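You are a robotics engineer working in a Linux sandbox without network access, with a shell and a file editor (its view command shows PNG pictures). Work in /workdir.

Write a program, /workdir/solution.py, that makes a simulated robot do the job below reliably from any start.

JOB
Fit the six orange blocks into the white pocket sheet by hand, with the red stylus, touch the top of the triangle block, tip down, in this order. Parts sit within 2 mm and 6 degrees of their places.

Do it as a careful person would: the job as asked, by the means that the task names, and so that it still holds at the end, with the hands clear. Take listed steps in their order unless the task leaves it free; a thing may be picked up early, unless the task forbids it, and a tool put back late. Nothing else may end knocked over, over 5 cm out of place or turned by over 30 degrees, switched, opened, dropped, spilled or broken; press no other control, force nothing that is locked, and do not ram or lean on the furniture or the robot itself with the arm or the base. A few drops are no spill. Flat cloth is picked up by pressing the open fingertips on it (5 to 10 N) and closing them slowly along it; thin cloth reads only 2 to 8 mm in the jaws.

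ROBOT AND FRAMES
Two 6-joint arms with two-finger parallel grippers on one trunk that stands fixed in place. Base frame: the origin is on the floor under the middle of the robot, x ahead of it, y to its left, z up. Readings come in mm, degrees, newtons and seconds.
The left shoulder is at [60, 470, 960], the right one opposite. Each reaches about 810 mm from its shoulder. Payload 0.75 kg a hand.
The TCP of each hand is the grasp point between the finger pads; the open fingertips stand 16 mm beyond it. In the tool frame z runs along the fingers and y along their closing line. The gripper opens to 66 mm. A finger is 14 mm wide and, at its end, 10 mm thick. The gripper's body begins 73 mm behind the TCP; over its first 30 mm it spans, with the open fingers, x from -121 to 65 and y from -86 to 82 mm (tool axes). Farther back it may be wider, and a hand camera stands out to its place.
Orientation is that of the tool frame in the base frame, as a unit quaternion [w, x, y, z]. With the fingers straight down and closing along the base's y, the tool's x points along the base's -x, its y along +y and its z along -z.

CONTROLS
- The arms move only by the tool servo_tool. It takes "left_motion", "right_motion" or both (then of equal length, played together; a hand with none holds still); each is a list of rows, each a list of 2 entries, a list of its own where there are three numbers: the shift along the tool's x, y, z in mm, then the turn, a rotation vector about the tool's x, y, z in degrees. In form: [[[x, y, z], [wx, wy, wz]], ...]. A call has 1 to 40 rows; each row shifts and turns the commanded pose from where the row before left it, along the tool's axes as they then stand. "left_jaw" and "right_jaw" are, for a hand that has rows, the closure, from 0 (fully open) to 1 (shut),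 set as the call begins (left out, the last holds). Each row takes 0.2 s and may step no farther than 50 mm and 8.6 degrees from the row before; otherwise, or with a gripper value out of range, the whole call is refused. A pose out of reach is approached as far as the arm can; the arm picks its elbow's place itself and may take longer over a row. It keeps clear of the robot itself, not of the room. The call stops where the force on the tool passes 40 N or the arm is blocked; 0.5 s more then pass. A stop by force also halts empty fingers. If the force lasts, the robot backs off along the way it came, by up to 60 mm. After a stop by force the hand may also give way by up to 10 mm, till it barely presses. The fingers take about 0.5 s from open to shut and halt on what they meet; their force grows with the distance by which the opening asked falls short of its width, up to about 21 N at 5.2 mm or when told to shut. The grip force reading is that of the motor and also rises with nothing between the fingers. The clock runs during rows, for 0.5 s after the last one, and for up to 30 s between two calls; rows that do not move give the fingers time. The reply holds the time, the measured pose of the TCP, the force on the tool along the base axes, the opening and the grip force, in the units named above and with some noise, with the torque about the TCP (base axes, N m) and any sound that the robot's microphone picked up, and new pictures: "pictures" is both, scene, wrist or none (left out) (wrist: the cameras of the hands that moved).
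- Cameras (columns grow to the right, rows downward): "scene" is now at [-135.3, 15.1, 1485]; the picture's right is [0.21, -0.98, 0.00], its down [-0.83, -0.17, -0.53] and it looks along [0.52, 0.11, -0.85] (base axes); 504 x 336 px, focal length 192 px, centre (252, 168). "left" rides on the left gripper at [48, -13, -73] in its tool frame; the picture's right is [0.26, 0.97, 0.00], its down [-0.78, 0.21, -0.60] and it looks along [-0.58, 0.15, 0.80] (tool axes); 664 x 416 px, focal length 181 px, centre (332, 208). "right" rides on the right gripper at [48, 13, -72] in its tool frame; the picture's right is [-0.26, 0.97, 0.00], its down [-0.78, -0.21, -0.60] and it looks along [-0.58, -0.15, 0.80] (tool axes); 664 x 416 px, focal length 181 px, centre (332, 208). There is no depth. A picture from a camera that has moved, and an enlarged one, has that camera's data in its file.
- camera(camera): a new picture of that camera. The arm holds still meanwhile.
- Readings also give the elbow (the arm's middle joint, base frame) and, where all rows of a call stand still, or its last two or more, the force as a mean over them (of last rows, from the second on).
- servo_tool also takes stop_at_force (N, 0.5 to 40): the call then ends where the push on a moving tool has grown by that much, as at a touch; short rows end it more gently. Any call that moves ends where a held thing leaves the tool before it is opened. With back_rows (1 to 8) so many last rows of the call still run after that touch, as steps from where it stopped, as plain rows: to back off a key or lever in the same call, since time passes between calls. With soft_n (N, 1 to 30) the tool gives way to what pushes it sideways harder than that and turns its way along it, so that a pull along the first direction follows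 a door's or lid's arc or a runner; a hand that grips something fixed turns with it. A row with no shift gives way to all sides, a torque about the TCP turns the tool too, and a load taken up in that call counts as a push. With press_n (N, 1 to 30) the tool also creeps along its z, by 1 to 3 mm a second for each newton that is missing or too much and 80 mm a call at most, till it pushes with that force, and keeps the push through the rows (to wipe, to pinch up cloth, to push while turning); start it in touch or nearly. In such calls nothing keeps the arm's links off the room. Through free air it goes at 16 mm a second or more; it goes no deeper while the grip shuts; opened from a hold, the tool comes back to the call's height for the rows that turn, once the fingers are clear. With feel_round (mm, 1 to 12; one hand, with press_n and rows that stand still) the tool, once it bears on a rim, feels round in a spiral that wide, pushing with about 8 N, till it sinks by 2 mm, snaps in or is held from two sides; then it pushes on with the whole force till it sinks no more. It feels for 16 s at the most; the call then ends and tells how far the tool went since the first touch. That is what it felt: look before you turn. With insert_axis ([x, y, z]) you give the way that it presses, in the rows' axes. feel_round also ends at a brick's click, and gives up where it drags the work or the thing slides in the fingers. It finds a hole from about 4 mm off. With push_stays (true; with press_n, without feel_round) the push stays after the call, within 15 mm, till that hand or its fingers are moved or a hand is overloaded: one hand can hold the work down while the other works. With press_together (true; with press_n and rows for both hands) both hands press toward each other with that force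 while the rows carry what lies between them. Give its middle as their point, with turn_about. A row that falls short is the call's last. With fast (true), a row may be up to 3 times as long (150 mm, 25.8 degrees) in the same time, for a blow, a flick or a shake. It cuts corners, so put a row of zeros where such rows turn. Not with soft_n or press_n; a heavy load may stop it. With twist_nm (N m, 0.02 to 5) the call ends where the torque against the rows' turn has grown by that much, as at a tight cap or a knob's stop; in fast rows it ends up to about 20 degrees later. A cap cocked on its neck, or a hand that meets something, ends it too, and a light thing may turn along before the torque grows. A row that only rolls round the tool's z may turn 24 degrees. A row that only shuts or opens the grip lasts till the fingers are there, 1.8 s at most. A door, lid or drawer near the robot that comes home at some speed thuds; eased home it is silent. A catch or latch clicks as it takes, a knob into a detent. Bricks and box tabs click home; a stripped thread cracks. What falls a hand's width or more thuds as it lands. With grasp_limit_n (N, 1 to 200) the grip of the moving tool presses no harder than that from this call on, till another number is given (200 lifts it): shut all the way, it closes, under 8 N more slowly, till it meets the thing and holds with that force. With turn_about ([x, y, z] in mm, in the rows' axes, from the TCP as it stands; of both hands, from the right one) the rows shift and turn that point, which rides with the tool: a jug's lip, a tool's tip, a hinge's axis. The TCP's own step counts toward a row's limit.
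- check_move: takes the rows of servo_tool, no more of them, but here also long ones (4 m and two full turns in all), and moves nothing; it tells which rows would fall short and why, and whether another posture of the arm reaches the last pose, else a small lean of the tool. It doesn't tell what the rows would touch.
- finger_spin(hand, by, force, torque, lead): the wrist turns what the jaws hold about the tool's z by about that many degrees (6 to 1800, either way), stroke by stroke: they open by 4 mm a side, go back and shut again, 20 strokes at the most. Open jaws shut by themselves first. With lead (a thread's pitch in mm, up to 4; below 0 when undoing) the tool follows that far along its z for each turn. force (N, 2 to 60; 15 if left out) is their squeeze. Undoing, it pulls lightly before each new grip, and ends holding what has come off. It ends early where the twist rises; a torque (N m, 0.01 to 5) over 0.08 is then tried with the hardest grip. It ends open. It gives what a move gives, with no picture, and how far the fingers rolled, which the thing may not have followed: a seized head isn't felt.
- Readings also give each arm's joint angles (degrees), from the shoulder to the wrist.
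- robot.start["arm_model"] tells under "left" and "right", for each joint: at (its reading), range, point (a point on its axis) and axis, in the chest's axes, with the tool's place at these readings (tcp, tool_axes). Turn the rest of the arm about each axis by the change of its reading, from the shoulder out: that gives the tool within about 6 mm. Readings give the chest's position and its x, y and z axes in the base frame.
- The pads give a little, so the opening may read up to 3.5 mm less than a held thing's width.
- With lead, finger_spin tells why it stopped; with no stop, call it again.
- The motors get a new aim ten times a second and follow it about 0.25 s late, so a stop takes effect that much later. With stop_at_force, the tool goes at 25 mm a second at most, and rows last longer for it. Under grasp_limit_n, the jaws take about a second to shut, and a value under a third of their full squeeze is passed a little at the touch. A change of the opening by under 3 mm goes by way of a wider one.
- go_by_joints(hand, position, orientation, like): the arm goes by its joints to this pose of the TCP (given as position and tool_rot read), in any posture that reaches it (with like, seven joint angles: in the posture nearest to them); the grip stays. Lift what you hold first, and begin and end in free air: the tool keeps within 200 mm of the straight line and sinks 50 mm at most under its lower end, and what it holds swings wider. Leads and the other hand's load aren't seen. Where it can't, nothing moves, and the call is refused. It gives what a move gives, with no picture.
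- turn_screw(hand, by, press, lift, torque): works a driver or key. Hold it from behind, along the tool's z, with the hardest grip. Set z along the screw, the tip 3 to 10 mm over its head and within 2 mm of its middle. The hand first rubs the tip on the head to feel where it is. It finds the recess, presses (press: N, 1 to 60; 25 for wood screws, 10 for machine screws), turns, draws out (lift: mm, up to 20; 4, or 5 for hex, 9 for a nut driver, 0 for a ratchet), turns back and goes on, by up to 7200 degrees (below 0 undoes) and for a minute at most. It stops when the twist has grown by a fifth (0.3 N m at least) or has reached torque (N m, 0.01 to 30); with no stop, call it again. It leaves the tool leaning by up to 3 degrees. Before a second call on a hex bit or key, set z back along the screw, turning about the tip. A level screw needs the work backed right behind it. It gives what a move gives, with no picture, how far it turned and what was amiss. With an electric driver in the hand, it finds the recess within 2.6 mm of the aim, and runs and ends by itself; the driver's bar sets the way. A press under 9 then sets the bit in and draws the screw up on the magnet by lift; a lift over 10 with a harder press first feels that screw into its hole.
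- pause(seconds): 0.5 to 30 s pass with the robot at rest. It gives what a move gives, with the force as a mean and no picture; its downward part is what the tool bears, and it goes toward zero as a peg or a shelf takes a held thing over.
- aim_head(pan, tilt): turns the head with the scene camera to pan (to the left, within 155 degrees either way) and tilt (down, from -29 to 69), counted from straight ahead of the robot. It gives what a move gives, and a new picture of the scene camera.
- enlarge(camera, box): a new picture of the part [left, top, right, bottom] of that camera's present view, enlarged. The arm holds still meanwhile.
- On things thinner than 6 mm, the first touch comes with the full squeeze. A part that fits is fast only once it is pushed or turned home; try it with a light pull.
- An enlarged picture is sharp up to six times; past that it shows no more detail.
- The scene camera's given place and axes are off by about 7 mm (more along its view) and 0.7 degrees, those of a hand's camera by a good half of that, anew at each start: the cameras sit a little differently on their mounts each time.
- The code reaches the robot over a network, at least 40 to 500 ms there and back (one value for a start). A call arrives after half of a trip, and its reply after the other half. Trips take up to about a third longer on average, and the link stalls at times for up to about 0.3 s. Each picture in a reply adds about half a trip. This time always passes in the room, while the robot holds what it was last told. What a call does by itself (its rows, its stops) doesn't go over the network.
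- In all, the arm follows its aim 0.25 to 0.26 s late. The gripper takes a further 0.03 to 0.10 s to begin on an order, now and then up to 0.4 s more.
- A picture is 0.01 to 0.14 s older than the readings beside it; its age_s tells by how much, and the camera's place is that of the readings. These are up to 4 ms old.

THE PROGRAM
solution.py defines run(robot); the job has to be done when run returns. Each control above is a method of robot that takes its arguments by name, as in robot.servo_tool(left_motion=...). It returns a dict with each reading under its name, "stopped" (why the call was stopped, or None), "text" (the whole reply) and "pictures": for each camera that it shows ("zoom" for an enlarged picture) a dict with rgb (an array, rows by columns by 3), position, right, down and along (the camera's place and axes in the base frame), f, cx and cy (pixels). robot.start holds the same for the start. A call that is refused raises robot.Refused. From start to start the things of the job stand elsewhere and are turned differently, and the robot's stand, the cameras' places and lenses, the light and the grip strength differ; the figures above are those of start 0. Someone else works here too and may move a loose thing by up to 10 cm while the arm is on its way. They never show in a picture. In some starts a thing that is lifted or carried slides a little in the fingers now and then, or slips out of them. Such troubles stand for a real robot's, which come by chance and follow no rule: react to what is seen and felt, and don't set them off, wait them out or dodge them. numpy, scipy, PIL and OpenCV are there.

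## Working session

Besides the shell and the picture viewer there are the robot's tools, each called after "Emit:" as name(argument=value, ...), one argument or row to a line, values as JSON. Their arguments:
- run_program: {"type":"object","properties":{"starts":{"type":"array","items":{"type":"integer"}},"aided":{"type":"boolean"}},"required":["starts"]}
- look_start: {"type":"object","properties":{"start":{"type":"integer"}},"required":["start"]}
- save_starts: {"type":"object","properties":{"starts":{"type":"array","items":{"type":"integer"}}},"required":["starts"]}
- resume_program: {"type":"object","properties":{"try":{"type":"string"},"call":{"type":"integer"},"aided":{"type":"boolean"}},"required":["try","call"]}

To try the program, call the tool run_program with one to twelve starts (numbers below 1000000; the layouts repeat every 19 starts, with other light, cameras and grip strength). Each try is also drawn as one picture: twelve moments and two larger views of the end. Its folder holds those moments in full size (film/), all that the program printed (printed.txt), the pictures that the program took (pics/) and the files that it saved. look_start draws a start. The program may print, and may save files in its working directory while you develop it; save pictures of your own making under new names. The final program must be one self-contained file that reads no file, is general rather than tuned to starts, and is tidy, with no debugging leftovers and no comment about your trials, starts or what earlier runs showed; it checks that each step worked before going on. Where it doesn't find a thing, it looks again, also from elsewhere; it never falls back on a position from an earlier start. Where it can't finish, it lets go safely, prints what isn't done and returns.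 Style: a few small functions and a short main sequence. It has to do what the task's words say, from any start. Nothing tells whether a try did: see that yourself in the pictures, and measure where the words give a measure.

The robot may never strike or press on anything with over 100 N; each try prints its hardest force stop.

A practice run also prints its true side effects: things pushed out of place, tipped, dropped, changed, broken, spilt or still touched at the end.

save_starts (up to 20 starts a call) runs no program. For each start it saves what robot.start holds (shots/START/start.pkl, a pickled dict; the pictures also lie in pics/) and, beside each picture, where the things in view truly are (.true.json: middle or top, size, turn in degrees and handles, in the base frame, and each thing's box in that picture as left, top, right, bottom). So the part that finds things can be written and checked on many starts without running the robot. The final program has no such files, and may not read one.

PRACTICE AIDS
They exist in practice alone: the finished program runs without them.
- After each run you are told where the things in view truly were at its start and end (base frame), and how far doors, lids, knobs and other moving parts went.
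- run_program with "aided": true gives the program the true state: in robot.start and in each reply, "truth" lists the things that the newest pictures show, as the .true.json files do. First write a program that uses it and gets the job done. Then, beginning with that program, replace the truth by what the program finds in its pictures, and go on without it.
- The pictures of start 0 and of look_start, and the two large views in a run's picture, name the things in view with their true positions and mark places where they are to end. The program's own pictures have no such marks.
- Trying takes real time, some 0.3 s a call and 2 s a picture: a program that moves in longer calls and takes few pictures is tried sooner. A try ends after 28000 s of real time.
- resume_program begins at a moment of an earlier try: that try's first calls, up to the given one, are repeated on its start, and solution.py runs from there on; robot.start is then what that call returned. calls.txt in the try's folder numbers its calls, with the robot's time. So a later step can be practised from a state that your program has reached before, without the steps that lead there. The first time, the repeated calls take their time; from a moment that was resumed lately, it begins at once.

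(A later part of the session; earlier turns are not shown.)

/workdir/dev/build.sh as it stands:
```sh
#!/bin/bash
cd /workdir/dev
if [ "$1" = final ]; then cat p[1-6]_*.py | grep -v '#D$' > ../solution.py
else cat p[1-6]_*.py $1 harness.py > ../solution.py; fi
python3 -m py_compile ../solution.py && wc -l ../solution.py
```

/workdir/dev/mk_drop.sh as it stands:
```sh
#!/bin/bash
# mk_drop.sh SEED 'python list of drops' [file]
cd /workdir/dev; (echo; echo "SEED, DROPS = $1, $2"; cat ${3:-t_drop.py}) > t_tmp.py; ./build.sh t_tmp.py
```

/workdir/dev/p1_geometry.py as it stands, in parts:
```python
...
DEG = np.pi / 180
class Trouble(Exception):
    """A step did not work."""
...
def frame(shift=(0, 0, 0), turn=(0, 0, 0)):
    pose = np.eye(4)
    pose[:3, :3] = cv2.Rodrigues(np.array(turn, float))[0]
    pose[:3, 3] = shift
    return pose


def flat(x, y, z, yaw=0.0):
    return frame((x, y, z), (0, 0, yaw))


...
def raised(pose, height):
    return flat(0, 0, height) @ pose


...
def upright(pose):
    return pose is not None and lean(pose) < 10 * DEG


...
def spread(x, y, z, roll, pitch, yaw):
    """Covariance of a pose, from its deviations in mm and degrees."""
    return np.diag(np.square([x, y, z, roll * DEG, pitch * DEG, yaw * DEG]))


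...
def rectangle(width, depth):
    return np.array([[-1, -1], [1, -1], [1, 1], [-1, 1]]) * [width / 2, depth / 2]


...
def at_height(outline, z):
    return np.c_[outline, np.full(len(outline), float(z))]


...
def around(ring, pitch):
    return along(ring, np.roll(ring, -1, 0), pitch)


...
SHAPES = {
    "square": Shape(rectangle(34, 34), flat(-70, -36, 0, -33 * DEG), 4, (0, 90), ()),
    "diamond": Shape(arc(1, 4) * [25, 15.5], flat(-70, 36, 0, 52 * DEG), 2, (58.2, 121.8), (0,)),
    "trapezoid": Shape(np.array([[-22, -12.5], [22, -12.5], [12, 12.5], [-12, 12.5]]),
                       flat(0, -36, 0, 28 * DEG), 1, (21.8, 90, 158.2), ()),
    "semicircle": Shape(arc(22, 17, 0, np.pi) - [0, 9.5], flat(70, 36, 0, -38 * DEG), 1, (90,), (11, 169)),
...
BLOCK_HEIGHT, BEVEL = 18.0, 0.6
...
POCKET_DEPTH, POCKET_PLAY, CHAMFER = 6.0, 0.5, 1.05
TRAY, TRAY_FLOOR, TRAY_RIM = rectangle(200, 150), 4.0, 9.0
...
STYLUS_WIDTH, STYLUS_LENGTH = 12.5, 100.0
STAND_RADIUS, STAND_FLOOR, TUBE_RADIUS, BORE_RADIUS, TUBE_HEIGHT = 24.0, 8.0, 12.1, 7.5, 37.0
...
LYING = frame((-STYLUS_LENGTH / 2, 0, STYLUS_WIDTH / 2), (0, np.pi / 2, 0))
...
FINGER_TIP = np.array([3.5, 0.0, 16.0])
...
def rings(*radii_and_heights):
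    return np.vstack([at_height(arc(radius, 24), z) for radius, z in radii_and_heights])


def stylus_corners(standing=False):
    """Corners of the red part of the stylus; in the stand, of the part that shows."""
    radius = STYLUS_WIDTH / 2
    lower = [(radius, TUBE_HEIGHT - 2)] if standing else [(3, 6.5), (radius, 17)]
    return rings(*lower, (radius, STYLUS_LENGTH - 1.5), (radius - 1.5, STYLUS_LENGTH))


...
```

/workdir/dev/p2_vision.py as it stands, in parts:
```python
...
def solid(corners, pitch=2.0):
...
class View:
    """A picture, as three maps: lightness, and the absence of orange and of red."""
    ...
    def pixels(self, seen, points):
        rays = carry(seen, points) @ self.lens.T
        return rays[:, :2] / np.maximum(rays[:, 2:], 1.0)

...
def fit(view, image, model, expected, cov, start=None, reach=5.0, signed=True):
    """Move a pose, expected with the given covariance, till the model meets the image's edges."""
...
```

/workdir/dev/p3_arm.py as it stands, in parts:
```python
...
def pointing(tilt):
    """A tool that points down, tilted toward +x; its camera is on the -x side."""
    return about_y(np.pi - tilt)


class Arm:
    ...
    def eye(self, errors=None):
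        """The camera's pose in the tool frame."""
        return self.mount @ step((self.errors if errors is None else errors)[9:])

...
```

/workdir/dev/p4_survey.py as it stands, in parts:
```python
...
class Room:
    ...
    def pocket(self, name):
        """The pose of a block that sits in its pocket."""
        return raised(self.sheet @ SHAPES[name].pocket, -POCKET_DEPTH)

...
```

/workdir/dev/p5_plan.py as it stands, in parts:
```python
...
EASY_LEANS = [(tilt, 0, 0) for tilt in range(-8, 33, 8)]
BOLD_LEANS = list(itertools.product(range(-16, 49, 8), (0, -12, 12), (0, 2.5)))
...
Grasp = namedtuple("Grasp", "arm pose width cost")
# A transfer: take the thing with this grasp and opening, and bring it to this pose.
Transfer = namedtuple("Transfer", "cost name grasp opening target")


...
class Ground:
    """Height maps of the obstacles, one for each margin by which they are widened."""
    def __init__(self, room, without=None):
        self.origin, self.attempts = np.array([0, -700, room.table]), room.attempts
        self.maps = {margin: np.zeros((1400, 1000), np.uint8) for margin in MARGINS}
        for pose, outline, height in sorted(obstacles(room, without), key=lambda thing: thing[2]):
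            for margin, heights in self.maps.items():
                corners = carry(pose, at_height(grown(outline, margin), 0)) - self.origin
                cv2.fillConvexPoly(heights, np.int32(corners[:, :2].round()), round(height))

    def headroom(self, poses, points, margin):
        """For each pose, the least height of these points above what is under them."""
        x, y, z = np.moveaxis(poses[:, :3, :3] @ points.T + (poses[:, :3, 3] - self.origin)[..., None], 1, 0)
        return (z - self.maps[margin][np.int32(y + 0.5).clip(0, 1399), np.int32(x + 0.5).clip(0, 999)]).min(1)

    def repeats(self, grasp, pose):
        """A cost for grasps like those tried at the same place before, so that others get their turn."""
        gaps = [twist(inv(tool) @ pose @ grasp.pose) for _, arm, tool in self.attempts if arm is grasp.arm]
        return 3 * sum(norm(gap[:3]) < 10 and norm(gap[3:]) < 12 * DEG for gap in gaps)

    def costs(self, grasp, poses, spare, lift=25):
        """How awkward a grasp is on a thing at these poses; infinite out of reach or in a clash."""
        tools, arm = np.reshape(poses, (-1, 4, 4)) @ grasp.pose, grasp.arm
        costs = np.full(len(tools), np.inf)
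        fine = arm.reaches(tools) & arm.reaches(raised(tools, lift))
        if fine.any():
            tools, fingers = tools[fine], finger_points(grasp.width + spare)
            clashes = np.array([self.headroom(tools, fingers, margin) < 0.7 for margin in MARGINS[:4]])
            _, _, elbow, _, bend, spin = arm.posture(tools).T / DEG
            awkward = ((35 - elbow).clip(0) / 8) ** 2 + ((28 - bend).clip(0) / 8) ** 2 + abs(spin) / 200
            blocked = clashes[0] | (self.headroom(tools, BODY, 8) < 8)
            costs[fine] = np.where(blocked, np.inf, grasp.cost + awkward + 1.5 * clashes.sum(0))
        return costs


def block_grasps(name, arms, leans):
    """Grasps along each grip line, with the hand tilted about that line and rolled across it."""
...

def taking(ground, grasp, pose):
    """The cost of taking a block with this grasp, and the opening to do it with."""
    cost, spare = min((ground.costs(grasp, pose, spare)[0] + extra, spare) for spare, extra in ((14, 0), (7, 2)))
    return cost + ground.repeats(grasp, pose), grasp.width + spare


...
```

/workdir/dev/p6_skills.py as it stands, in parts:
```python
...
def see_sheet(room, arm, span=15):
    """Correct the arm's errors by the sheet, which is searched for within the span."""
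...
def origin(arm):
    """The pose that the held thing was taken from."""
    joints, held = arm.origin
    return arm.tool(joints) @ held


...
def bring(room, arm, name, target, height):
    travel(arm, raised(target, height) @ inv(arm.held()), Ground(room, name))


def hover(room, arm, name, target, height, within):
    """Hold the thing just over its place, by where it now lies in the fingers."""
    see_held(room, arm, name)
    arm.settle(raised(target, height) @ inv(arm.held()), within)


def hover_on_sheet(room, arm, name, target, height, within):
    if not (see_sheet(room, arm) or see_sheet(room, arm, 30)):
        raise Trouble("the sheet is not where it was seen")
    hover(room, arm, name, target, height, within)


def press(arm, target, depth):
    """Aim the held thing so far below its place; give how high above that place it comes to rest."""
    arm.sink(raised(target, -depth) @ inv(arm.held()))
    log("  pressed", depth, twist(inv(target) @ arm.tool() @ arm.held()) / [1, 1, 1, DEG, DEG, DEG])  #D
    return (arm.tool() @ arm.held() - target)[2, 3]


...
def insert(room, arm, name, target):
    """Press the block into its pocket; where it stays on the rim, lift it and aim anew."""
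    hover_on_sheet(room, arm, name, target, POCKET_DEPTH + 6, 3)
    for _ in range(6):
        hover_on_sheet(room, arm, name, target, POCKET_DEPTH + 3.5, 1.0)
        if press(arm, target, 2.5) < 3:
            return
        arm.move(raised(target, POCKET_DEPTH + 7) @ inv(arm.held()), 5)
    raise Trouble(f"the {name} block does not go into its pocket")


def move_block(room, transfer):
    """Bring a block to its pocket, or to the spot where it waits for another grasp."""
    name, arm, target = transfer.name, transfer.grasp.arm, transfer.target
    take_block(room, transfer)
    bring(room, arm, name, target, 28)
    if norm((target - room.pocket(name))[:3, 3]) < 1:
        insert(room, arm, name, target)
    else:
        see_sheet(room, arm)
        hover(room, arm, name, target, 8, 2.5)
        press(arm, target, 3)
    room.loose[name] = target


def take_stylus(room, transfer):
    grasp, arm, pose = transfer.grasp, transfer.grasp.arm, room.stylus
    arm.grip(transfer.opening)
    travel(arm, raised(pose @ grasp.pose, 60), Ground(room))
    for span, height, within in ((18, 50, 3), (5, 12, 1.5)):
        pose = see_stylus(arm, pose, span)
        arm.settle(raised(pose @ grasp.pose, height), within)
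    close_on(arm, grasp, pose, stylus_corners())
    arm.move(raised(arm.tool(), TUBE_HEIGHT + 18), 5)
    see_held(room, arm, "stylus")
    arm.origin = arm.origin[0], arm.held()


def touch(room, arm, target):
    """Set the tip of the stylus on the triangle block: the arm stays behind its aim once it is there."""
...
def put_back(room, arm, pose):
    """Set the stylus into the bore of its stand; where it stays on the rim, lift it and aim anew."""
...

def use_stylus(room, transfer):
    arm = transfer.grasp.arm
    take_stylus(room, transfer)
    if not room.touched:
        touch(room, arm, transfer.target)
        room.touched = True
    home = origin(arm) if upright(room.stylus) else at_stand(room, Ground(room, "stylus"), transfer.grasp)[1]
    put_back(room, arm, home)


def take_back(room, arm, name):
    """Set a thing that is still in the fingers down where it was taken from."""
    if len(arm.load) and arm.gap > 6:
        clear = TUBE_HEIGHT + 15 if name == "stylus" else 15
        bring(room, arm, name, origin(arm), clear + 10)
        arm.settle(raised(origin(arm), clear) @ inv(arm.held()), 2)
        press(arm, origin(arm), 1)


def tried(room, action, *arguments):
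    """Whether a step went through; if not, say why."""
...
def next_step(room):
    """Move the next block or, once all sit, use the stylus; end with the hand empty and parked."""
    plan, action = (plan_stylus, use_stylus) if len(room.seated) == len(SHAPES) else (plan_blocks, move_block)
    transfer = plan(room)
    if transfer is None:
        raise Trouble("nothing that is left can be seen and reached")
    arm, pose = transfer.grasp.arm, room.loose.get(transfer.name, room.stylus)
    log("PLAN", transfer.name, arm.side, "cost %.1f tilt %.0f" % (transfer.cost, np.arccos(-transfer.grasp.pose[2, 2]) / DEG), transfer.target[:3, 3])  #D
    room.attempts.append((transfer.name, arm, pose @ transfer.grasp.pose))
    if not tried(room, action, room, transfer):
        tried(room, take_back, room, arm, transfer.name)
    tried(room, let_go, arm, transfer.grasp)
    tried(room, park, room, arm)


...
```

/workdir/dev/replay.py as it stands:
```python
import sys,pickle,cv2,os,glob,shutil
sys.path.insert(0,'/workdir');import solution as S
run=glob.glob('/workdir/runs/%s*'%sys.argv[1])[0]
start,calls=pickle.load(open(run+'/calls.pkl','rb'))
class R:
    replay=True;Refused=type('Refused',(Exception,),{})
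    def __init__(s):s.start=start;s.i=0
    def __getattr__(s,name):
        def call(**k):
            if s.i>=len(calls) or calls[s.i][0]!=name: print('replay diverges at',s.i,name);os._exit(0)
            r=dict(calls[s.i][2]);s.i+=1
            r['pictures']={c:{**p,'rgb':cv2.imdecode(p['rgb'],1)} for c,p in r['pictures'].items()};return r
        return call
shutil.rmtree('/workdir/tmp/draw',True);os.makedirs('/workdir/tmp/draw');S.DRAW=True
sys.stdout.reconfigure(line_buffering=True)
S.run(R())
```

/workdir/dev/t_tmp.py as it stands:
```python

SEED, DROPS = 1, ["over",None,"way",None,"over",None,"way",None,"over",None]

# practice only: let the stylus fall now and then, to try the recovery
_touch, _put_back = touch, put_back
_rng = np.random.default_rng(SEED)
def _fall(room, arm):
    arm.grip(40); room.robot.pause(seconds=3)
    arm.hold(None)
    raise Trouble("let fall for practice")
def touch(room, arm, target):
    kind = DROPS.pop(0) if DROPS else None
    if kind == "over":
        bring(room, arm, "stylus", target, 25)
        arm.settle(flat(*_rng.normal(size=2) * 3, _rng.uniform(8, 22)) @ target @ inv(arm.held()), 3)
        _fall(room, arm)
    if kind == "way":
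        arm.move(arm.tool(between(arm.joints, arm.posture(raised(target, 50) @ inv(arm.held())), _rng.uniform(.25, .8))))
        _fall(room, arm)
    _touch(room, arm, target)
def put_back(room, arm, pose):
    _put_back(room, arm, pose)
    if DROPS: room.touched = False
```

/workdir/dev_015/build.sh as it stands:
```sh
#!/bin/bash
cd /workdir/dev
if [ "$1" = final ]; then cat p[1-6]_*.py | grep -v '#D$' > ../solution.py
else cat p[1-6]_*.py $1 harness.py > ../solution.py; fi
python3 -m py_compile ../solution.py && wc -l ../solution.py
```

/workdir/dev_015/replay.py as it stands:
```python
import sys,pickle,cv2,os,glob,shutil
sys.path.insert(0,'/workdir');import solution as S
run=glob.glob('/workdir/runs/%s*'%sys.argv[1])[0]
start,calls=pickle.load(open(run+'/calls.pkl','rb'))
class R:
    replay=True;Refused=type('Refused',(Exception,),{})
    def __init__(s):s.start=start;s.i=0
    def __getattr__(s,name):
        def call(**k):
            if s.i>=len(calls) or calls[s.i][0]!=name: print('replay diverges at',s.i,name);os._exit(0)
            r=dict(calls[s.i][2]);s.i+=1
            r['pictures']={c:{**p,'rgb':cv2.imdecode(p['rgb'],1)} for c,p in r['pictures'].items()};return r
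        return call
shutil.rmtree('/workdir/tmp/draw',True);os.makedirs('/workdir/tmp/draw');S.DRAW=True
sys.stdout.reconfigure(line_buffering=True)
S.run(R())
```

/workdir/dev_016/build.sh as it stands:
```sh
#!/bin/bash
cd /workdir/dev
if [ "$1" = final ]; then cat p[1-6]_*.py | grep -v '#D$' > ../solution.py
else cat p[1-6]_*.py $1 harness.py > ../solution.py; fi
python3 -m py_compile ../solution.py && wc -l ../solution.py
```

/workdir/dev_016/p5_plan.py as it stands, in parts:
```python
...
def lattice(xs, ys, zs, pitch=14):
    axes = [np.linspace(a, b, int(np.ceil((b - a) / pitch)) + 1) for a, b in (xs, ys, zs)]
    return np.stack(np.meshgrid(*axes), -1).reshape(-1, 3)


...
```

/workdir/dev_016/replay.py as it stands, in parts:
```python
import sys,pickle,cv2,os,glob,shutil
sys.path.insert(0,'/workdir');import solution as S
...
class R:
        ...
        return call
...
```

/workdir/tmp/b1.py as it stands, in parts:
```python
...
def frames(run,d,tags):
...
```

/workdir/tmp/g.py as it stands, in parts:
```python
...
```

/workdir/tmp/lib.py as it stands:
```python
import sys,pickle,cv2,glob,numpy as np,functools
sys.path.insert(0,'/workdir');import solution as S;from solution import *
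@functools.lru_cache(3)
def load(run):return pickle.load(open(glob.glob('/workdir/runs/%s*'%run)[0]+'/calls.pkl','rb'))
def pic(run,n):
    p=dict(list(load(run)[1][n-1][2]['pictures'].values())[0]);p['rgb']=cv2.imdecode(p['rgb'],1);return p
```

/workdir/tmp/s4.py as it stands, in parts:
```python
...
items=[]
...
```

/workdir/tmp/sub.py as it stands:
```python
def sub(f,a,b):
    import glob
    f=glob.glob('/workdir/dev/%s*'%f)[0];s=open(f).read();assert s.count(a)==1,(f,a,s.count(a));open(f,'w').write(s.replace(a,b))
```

View /workdir/tmp/a.png

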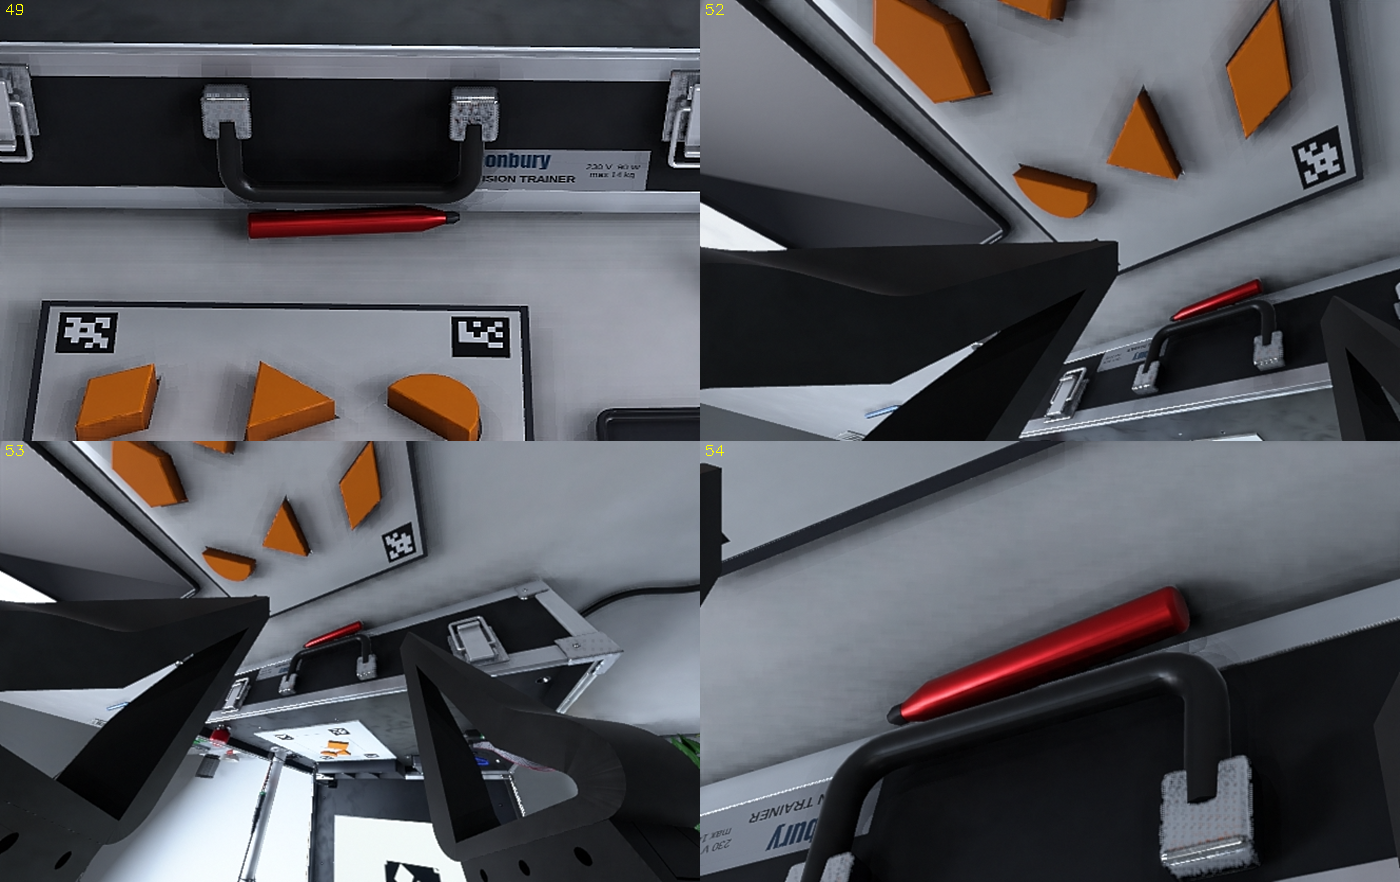

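```bash
cd /workdir && timeout 300 python3 dev/replay.py 019_start14 > tmp/r.txt; rm -rf tmp/draw19; cp -r tmp/draw tmp/draw19; cat > tmp/b8.py <<'EOF'
import sys,re,itertools;sys.path.insert(0,'/workdir/tmp')
from lib import *
import b1
F=[]
for run,d in (('016_start13','draw13'),('016_start5','draw5'),('016_start9','draw9'),('019_start14','draw19')):
    F+=[('held',v,seen) for n,tag,name,v,seen in b1.frames(run,d,('held',)) if name=='stylus']
    F+=[('stand',v,seen) for n,tag,name,v,seen in b1.frames(run,d,('sty',))]
for n in (49,54):
    _,seen,pose,hid=pickle.load(open('/workdir/tmp/draw19/%03d_sty.pkl'%n,'rb'));v=View(pic('019_start14',n));v.pose=pose;v.hidden=hid;F.append(('lie',v,seen))
def corners(st,r,zc,rt,zt,bev,low):
    return rings(*([(r,TUBE_HEIGHT-low)] if st else [(rt,zt),(r,zc)]),(r,100-bev),(r-bev,100))
P=dict(r=6.25,zc=17,rt=3,zt=6.5,bev=1.5,low=2)
def ev(P):
    o={}
    for k,v,seen in F:
        R=fit(v,v.red,solid(corners(k=='stand',**P)),seen,spread(4,4,4,1,1,.01),reach=6);R=fit(v,v.red,solid(corners(k=='stand',**P)),R.seen,spread(4,4,4,1,1,.01),reach=3)
        o.setdefault(k,[]).append((R.share,norm(R.seen[:3,3])-norm(seen[:3,3])))
    return o
for key,vals in (('r',(6.25,6.4,6.5,6.6)),('zc',(15,16,17,18,19)),('rt',(2.5,2.8,3,3.3)),('zt',(5.5,6,6.5,7)),('bev',(.7,1,1.5,2)),('low',(0,1,2,3)),('r',(6.25,6.4,6.5,6.6))):
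    best=[]
    for x in vals:
        o=ev({**P,key:x});best.append((sum(np.mean(a,0)[0] for a in o.values()),x))
        if key=='r':print(key,x,{k:np.mean(a,0).round(2).tolist() for k,a in o.items()})
    P[key]=max(best)[1];print(key,[(x,round(s,2)) for s,x in best])
EOF
python3 tmp/b8.py 2>&1 | sed 's/np.float64//g'
```

```text
r 6.25 {'held': [0.94, 0.01], 'stand': [0.84, -0.15], 'lie': [0.66, 3.47]}
r 6.4 {'held': [0.91, 0.16], 'stand': [0.81, 1.33], 'lie': [0.58, 1.71]}
r 6.5 {'held': [0.74, 0.49], 'stand': [0.81, 2.6], 'lie': [0.55, 1.33]}
r 6.6 {'held': [0.6, 0.84], 'stand': [0.77, 3.45], 'lie': [0.54, 0.58]}
r [(6.25, (2.43)), (6.4, (2.3)), (6.5, (2.1)), (6.6, (1.91))]
zc [(15, (2.39)), (16, (2.44)), (17, (2.43)), (18, (2.44)), (19, (2.41))]
rt [(2.5, (2.37)), (2.8, (2.42)), (3, (2.44)), (3.3, (2.46))]
zt [(5.5, (2.45)), (6, (2.46)), (6.5, (2.46)), (7, (2.46))]
bev [(0.7, (2.46)), (1, (2.48)), (1.5, (2.46)), (2, (2.43))]
low [(0, (2.46)), (1, (2.47)), (2, (2.48)), (3, (2.48))]
r 6.25 {'held': [0.96, 0.63], 'stand': [0.84, 0.29], 'lie': [0.69, 4.43]}
r 6.4 {'held': [0.94, 0.87], 'stand': [0.82, 1.8], 'lie': [0.56, 2.88]}
r 6.5 {'held': [0.84, 1.15], 'stand': [0.81, 2.99], 'lie': [0.55, 2.63]}
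r 6.6 {'held': [0.75, 2.42], 'stand': [0.77, 4.0], 'lie': [0.54, 1.93]}
r [(6.25, (2.48)), (6.4, (2.31)), (6.5, (2.2)), (6.6, (2.07))]
```

```bash
cd /workdir && cat > tmp/b9.py <<'EOF'
import sys;sys.path.insert(0,'/workdir/tmp')
from lib import *
out=[]
for n,tag,st in ((49,'sty',0),(54,'sty',0),(33,'sty',1),(38,'held',0)):
    _,seen,pose,hid=pickle.load(open('/workdir/tmp/draw19/%03d_%s.pkl'%(n,tag),'rb'));p=pic('019_start14',n);v=View(p);v.hidden=hid
    m=solid(stylus_corners(st));R=fit(v,v.red,m,seen,spread(9,9,9,5,5,.01),reach=6);R=fit(v,v.red,m,R.seen,spread(9,9,9,5,5,.01),reach=3)
    print(n,R.share,(pose@R.seen)[:3,3],(pose@R.seen)[:3,2],(pose@seen)[:3,3])
    u=v.pixels(R.seen,m(R.seen)[0]);c,(w,h),a=cv2.minAreaRect(np.float32(u))
    if w<h:w,h,a=h,w,a+90
    M=cv2.getRotationMatrix2D(c,a,1300/w);M[:,2]+=np.array([700,120])-c
    im=cv2.warpAffine(np.dstack([np.uint8(-v.red*1.5),p['rgb'][...,1],p['rgb'][...,0]]),M,(1400,240),flags=cv2.INTER_CUBIC)
    for q in u@M[:,:2].T+M[:,2]:cv2.circle(im,tuple(np.int32(q)),2,(0,255,0),-1)
    out.append(im)
cv2.imwrite('/workdir/tmp/a.png',np.vstack(out))
EOF
python3 tmp/b9.py
```

```text
49 0.6464625712575007 [634.71 -35.95 751.43] [-0.06  1.   -0.02] [625.96 -36.64 760.21]
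54 0.77295948865427 [629.   -40.52 755.1 ] [-0.02  1.   -0.08] [626.24 -37.19 758.59]
33 0.8 [ 561.48 -203.86  760.37] [-0.03  0.02  1.  ] [ 561.26 -203.98  759.93]
38 0.8904109589041096 [ 560.26 -201.35  815.79] [-0.07 -0.01  1.  ] [ 560.21 -201.34  815.5 ]
```

View /workdir/tmp/a.png

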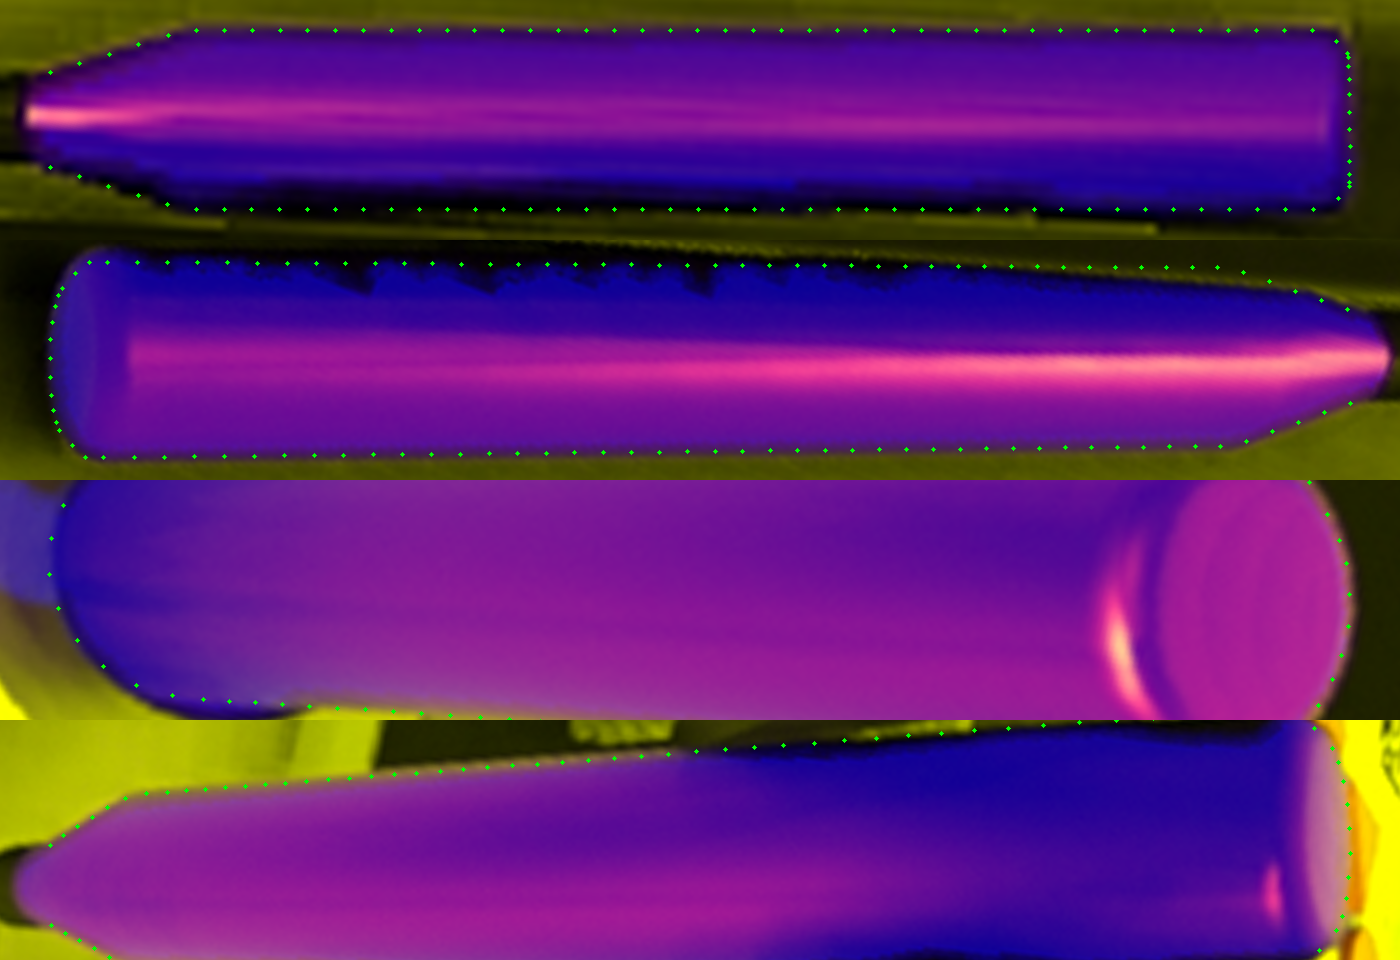

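```bash
cd /workdir/tmp && python3 - <<'EOF'
from sub import sub
sub('p1','[(3, 6.5), (radius, 17)]','[(3.2, 6.5), (radius, 17)]')
sub('p1','(radius, STYLUS_LENGTH - 1.5), (radius - 1.5, STYLUS_LENGTH))','(radius, STYLUS_LENGTH - 1), (radius - 1, STYLUS_LENGTH))')
sub('p6','''    for height in (12, 6):
        hover_on_sheet(room, arm, "stylus", target, height, 2.5)
    for depth in (5, 8, 11):
        if press(arm, target, depth) + depth > 5:
            room.robot.pause(seconds=1.5)
''','''    hover_on_sheet(room, arm, "stylus", target, 8, 2.5)
    for depth in (7, 10, 13):
        if press(arm, target, depth) + depth > 5:
            room.robot.pause(seconds=1)
''')
sub('p4','''            if share > 0.5:
                self.stylus = pose''','''            if share > 0.45:
                self.stylus = pose''')
sub('p6','''    if share < 0.55:
        raise Trouble("the stylus is not''','''    if share < 0.45:
        raise Trouble("the stylus is not''')
EOF
cd ..; dev/mk_drop.sh 2 '["way",None,"over",None,"way",None,"over",None]'
```

```text
1403 ../solution.py
```

Emit:
resume_program(
  try="017_start14",
  call=333,
)

```text
start 14: the program ran to its end; ended at 689 s after 60 calls; force stops 0; side effects: none; picture: runs/020_start14/film.png
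truly, at the start (base frame, mm): square block middle [465.0, -195.0, 763.0], turned -84.0 degrees; triangle block middle [409.0, -221.0, 763.0], turned -83.0 degrees; semicircle block middle [332.0, -100.0, 759.0], turned 91.0 degrees; pentagon block middle [436.0, -129.0, 763.0], turned 33.0 degrees; diamond block middle [334.0, -185.0, 759.0], turned 96.0 degrees; trapezoid block middle [547.0, -306.0, 759.0], turned -171.0 degrees; red stylus middle [563.0, -204.0, 808.0], turned -88.0 degrees; pocket sheet middle [455.0, 45.0, 756.0], turned -90.0 degrees; carrying handle middle [619.0, 15.0, 789.0], turned to -0.0 degrees (shut 0.0, open 90.0); left latch lever middle [621.0, 175.0, 822.0], turned to -0.0 degrees (shut 0.0, open 110.0); block tray middle [430.0, -195.0, 754.0], turned -90.0 degrees; left latch loop middle [621.0, 175.0, 809.0], turned to 0.0 degrees (shut 0.0, open 170.0); right latch lever middle [621.0, -145.0, 822.0], turned to -0.0 degrees (shut 0.0, open 110.0); power switch middle [623.0, -223.0, 805.0], turned to 12.0 degrees (shut -12.0, open 12.0); stylus stand middle [563.0, -204.0, 772.0], turned -88.0 degrees; stop button rim middle [689.0, -246.0, 854.0], turned to -0.0 degrees (shut 0.0, open 50.0)
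truly, at the end (base frame, mm): square block middle [418.0, 114.0, 765.0], turned 147.0 degrees; triangle block middle [485.0, 47.0, 765.0], turned 54.0 degrees; semicircle block middle [491.0, -26.0, 765.0], turned -128.0 degrees; pentagon block middle [415.0, -25.0, 765.0], turned 73.0 degrees; diamond block middle [489.0, 115.0, 765.0], turned 142.0 degrees; trapezoid block middle [418.0, 45.0, 765.0], turned -62.0 degrees; red stylus middle [571.0, -73.0, 757.0], turned -48.0 degrees; block tray middle [425.0, -196.0, 754.0], turned -88.0 degrees
truly, parts that move: carrying handle turns from 0 (shut) to 90 (open) degrees: -0 at the start, -0 to -0 on the way, -0 at the end; left latch lever turns from 0 (shut) to 110 (open) degrees: -0 at the start, -0 to -0 on the way, -0 at the end; left latch loop turns from 0 (shut) to 170 (open) degrees: 0 at the start, 0 to 0 on the way, 0 at the end; right latch lever turns from 0 (shut) to 110 (open) degrees: -0 at the start, -0 to -0 on the way, -0 at the end; power switch turns from -12 (shut) to 12 (open) degrees: 12 at the start, 12 to 12 on the way, 12 at the end; stop button rim turns from 0 (shut) to 50 (open) degrees: -0 at the start, -0 to -0 on the way, -0 at the end; right latch loop turns from 0 (shut) to 170 (open) degrees: 0 at the start, 0 to 0 on the way, 0 at the end; emergency stop button slides from 0 (shut) to 4 (open) mm: -0 at the start, -0 to -0 on the way, -0 at the end
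Trouble: let fall for practice
Stopped: nothing that is left can be seen and reached
Not done: touch the triangle block, put the stylus into its stand
real time 154 s, calls 56, pictures 23
```

```bash
cd /workdir && grep -v "calib\|sits" runs/020_start14/log.txt | cut -c1-140 | tail -7; python3 tmp/g.py 020_start14 2 600 49 54
```

```text
[48]   tray 1.65 [ 427.34 -196.07  754.14]
[49]   standing 0.12 lying 1.00
[49]   stylus 1.00 [ 524.   -103.64  775.03] [ 0.77  0.64 -0.06]
[49] survey: sheet [455.31  43.73 766.14] -90.13 seated ['diamond', 'pentagon', 'semicircle', 'square', 'trapezoid', 'triangle'] loose []
[49] LOOKOUT [562.3  -71.64 771.97]
[54]   standing 0.30 lying 1.00
[54]   stylus 1.00 [ 535.38 -105.44  760.81] [ 0.75  0.66 -0.  ]
```

View /workdir/tmp/a.png

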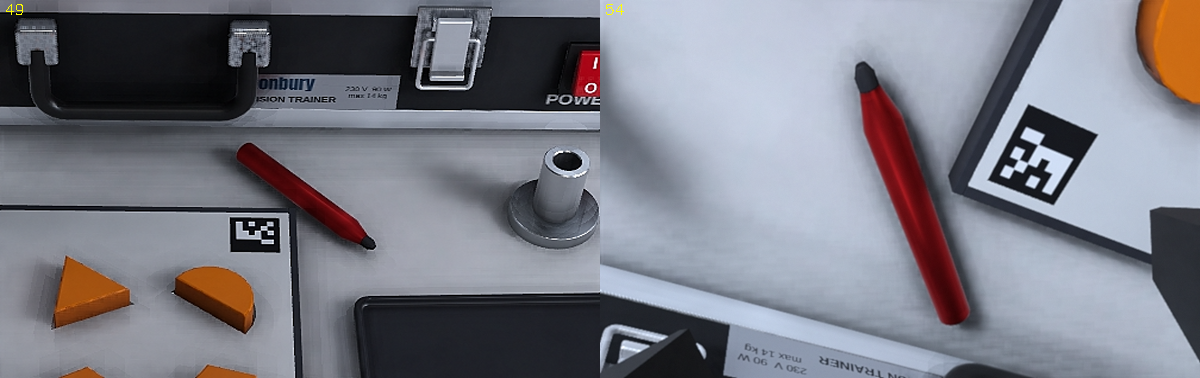

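```bash
cd /workdir/tmp && python3 - <<'EOF'
from sub import sub
s=open('/workdir/dev/p5_plan.py').read();a=s.index('def taking(')
s=s[:a]+'''def stylus_grasps(room, ground):
    """Grasps at many angles to the stylus: from the side that is easiest now, and from above as it lies."""
    spins, grasps = turned(np.eye(4), 60), []
    standing = upright(room.stylus)
    tilts, best = (range(24, 77, 4), 36) if standing else (range(56, 129, 4), 80)
    for arm, tilt, height in itertools.product(room.arms, tilts, (48, 60, 72, 84)):
        depth = 8 if standing else min(4, (5.2 - 7 * abs(np.cos(tilt * DEG))) / np.sin(tilt * DEG))
        pose = frame((0, 0, height)) @ pointing(tilt * DEG) @ frame([0, 0, depth] - FINGER_TIP)
        grasp = Grasp(arm, pose, STYLUS_WIDTH, ((tilt - best) / 24) ** 2 + abs(height - 74) / 30)
        spin = spins[ground.costs(grasp, room.stylus @ spins, 14).argmin()]
        grasps += [grasp, grasp._replace(pose=spin @ pose)]
    return grasps


def taking(ground, grasp, pose):
    """The cost of taking a thing with this grasp, and the opening to do it with."""
    cost, spare = min((ground.costs(grasp, pose, spare)[0] + extra, spare) for spare, extra in ((14, 0), (7, 2)))
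    return cost + ground.repeats(grasp, pose), grasp.width + spare


def easiest(ground, grasp, poses, extra=0):
    """The least cost of setting a thing down at one of these poses, and that pose."""
    costs = ground.costs(grasp, poses, 10) + extra
    return costs.min(), poses[costs.argmin()]


def finishing(room, ground, name, grasp):
    """The cost of doing with a held thing what the job asks, and the pose to bring it to."""
    if name != "stylus":
        return easiest(ground, grasp, turned(room.pocket(name), SHAPES[name].folds))
    tops, slants = turned(raised(room.pocket("triangle"), BLOCK_HEIGHT), 60), np.array([0, 12, -12])
    tops = np.vstack([tops @ frame(turn=slant * DEG * grasp.pose[:3, 1]) for slant in slants])
    cost, target = easiest(ground, grasp, tops, np.repeat(abs(slants) / 2, 60))
    return cost + easiest(ground, grasp, turned(room.stand, 60))[0], target


def turned(pose, count):
    return np.array([pose @ flat(0, 0, 0, 2 * np.pi * k / count) for k in range(count)])


def free_spots(room, ground, name):
    """Poses on the tray and on the sheet's margins where a thing can wait."""
    spots = [room.sheet @ flat(x, y, 0) for x in (-35, 35) for y in (-78, 78)]
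    if room.tray is not None:
        spots += [room.tray @ frame(point) for point in lattice((-64, 64), (-39, 39), (TRAY_FLOOR,) * 2, 40)]
    spots = np.vstack([turned(spot, 18) for spot in spots])
    outline, rest = (rectangle(STYLUS_LENGTH, 40), LYING) if name == "stylus" else (SHAPES[name].outline, np.eye(4))
    return spots[ground.headroom(spots, around(at_height(outline, 0), 4)[0], 8) > -2] @ rest


def cheapest(options):
    return min((option for option in options if option and option.cost < np.inf),
               key=lambda option: option.cost, default=None)


def transfers(room, name, leans, relayed):
    """Ways to finish with a thing, or to bring it to a spot from where a second grasp can do that."""
    ground, pose = Ground(room, name), room.loose.get(name, room.stylus)
    grasps = stylus_grasps(room, ground) if name == "stylus" else block_grasps(name, room.arms, leans)
    if relayed:
        spots = free_spots(room, ground, name)
        if not len(spots):
            return
        finals = [(finishing(room, ground, name, grasp)[0], grasp) for grasp in grasps]
        limit = min(cost for cost, _ in finals) + 4
        onward = np.min([cost + ground.costs(grasp, spots, 14) for cost, grasp in finals if cost <= limit], axis=0)
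        onward += norm((spots - room.sheet)[:, :2, 3], axis=1) / 500
        onward += 4 * (1 + sum(attempt[0] == name for attempt in room.attempts))
    for grasp in grasps:
        cost, opening = taking(ground, grasp, pose)
        if cost < np.inf:
            rest, target = easiest(ground, grasp, spots, onward) if relayed else finishing(room, ground, name, grasp)
            yield Transfer(cost + rest, name, grasp, opening, target, relayed)


def plan(room):
    """The easiest next transfer; relays and bold grasps are weighed only while nothing is easy."""
    names, best = list(room.loose), None
    stages = [(EASY_LEANS, False, 6), (EASY_LEANS, True, 16), (BOLD_LEANS, False, 16), (BOLD_LEANS, True, np.inf)]
    if len(room.seated) == len(SHAPES) and room.stylus is not None:
        names, stages = ["stylus"], stages[:1 if upright(room.stylus) else 2]
    for leans, relayed, enough in stages:
        best = cheapest([option for name in names for option in transfers(room, name, leans, relayed)] + [best])
        if best and best.cost < enough:
            break
    if best is None:
        raise Trouble("nothing that is left can be seen and reached")
    return best
''';open('/workdir/dev/p5_plan.py','w').write(s)
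sub('p5','''# A transfer: take the thing with this grasp and opening, and bring it to this pose.
Transfer = namedtuple("Transfer", "cost name grasp opening target")''','''# A transfer: take the thing with this grasp and opening, and bring it to this pose.
# If it is relayed, the thing only waits there for another grasp.
Transfer = namedtuple("Transfer", "cost name grasp opening target relayed")''')
sub('p5','''        self.origin, self.attempts = np.array([0, -700, room.table]), room.attempts
''','''        self.origin, self.attempts = np.array([0, -700, room.table]), room.attempts
        self.lift = 55 if without == "stylus" else 25
''')
sub('p5','def costs(self, grasp, poses, spare, lift=25):','def costs(self, grasp, poses, spare):')
sub('p5','raised(tools, lift)','raised(tools, self.lift)')
s=open('/workdir/dev/p6_skills.py').read()
a=s.index('def move_block');b=s.index('def take_stylus')
s=s[:a]+s[b:]
a=s.index('def use_stylus');b=s.index('def take_back')
s=s[:a]+'''def use_stylus(room, grasp, target):
    if not room.touched:
        touch(room, grasp.arm, target)
        room.touched = True
    _, home = easiest(Ground(room, "stylus"), grasp, turned(room.stand, 60))
    put_back(room, grasp.arm, origin(grasp.arm) if upright(room.stylus) else home)


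def set_down(room, arm, name, target):
    bring(room, arm, name, target, 28)
    see_sheet(room, arm)
    hover(room, arm, name, target, 8, 2.5)
    press(arm, target, 3)


def carry_out(room, transfer):
    name, arm, target = transfer.name, transfer.grasp.arm, transfer.target
    (take_stylus if name == "stylus" else take_block)(room, transfer)
    if transfer.relayed:
        set_down(room, arm, name, target)
    elif name == "stylus":
        use_stylus(room, transfer.grasp, target)
    else:
        insert(room, arm, name, target)
    if name != "stylus":
        room.loose[name] = target


'''+s[b:]
open('/workdir/dev/p6_skills.py','w').write(s)
sub('p6','''aim anew."""
    hover_on_sheet(room, arm, name, target, POCKET_DEPTH + 6, 3)''','''aim anew."""
    bring(room, arm, name, target, 28)
    hover_on_sheet(room, arm, name, target, POCKET_DEPTH + 6, 3)''')
sub('p6','''    plan, action = (plan_stylus, use_stylus) if len(room.seated) == len(SHAPES) else (plan_blocks, move_block)
    transfer = plan(room)
    if transfer is None:
        raise Trouble("nothing that is left can be seen and reached")
''','''    transfer = plan(room)
''')
sub('p6','tried(room, action, room, transfer)','tried(room, carry_out, room, transfer)')
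sub('p6','''transfer.target[:3, 3])  #D''','''transfer.target[:3, 3], "relay" * transfer.relayed)  #D''')
EOF
cd ..; dev/mk_drop.sh 2 '["way",None,"over",None,"way",None,"over",None]'; time (timeout 500 python3 dev/replay.py 020_start14 | grep -v calib | tail -8 | cut -c1-150)
```

```text
1415 ../solution.py
[49]   stylus 1.00 [ 524.   -103.64  775.03] [ 0.77  0.64 -0.06]
[49] survey: sheet [455.31  43.73 766.14] -90.13 seated ['diamond', 'pentagon', 'semicircle', 'square', 'trapezoid', 'triangle'] loose []
[49] LOOKOUT [562.3  -71.64 771.97]
[54]   standing 0.30 lying 1.00
[54]   stylus 1.00 [ 535.38 -105.44  760.81] [ 0.75  0.66 -0.  ]
Stopped: nothing that is left can be seen and reached
Not done: touch the triangle block, put the stylus into its stand
real time 24 s, calls 56, pictures 23
real	0m24.380s
user	0m24.045s
sys	0m0.474s
```

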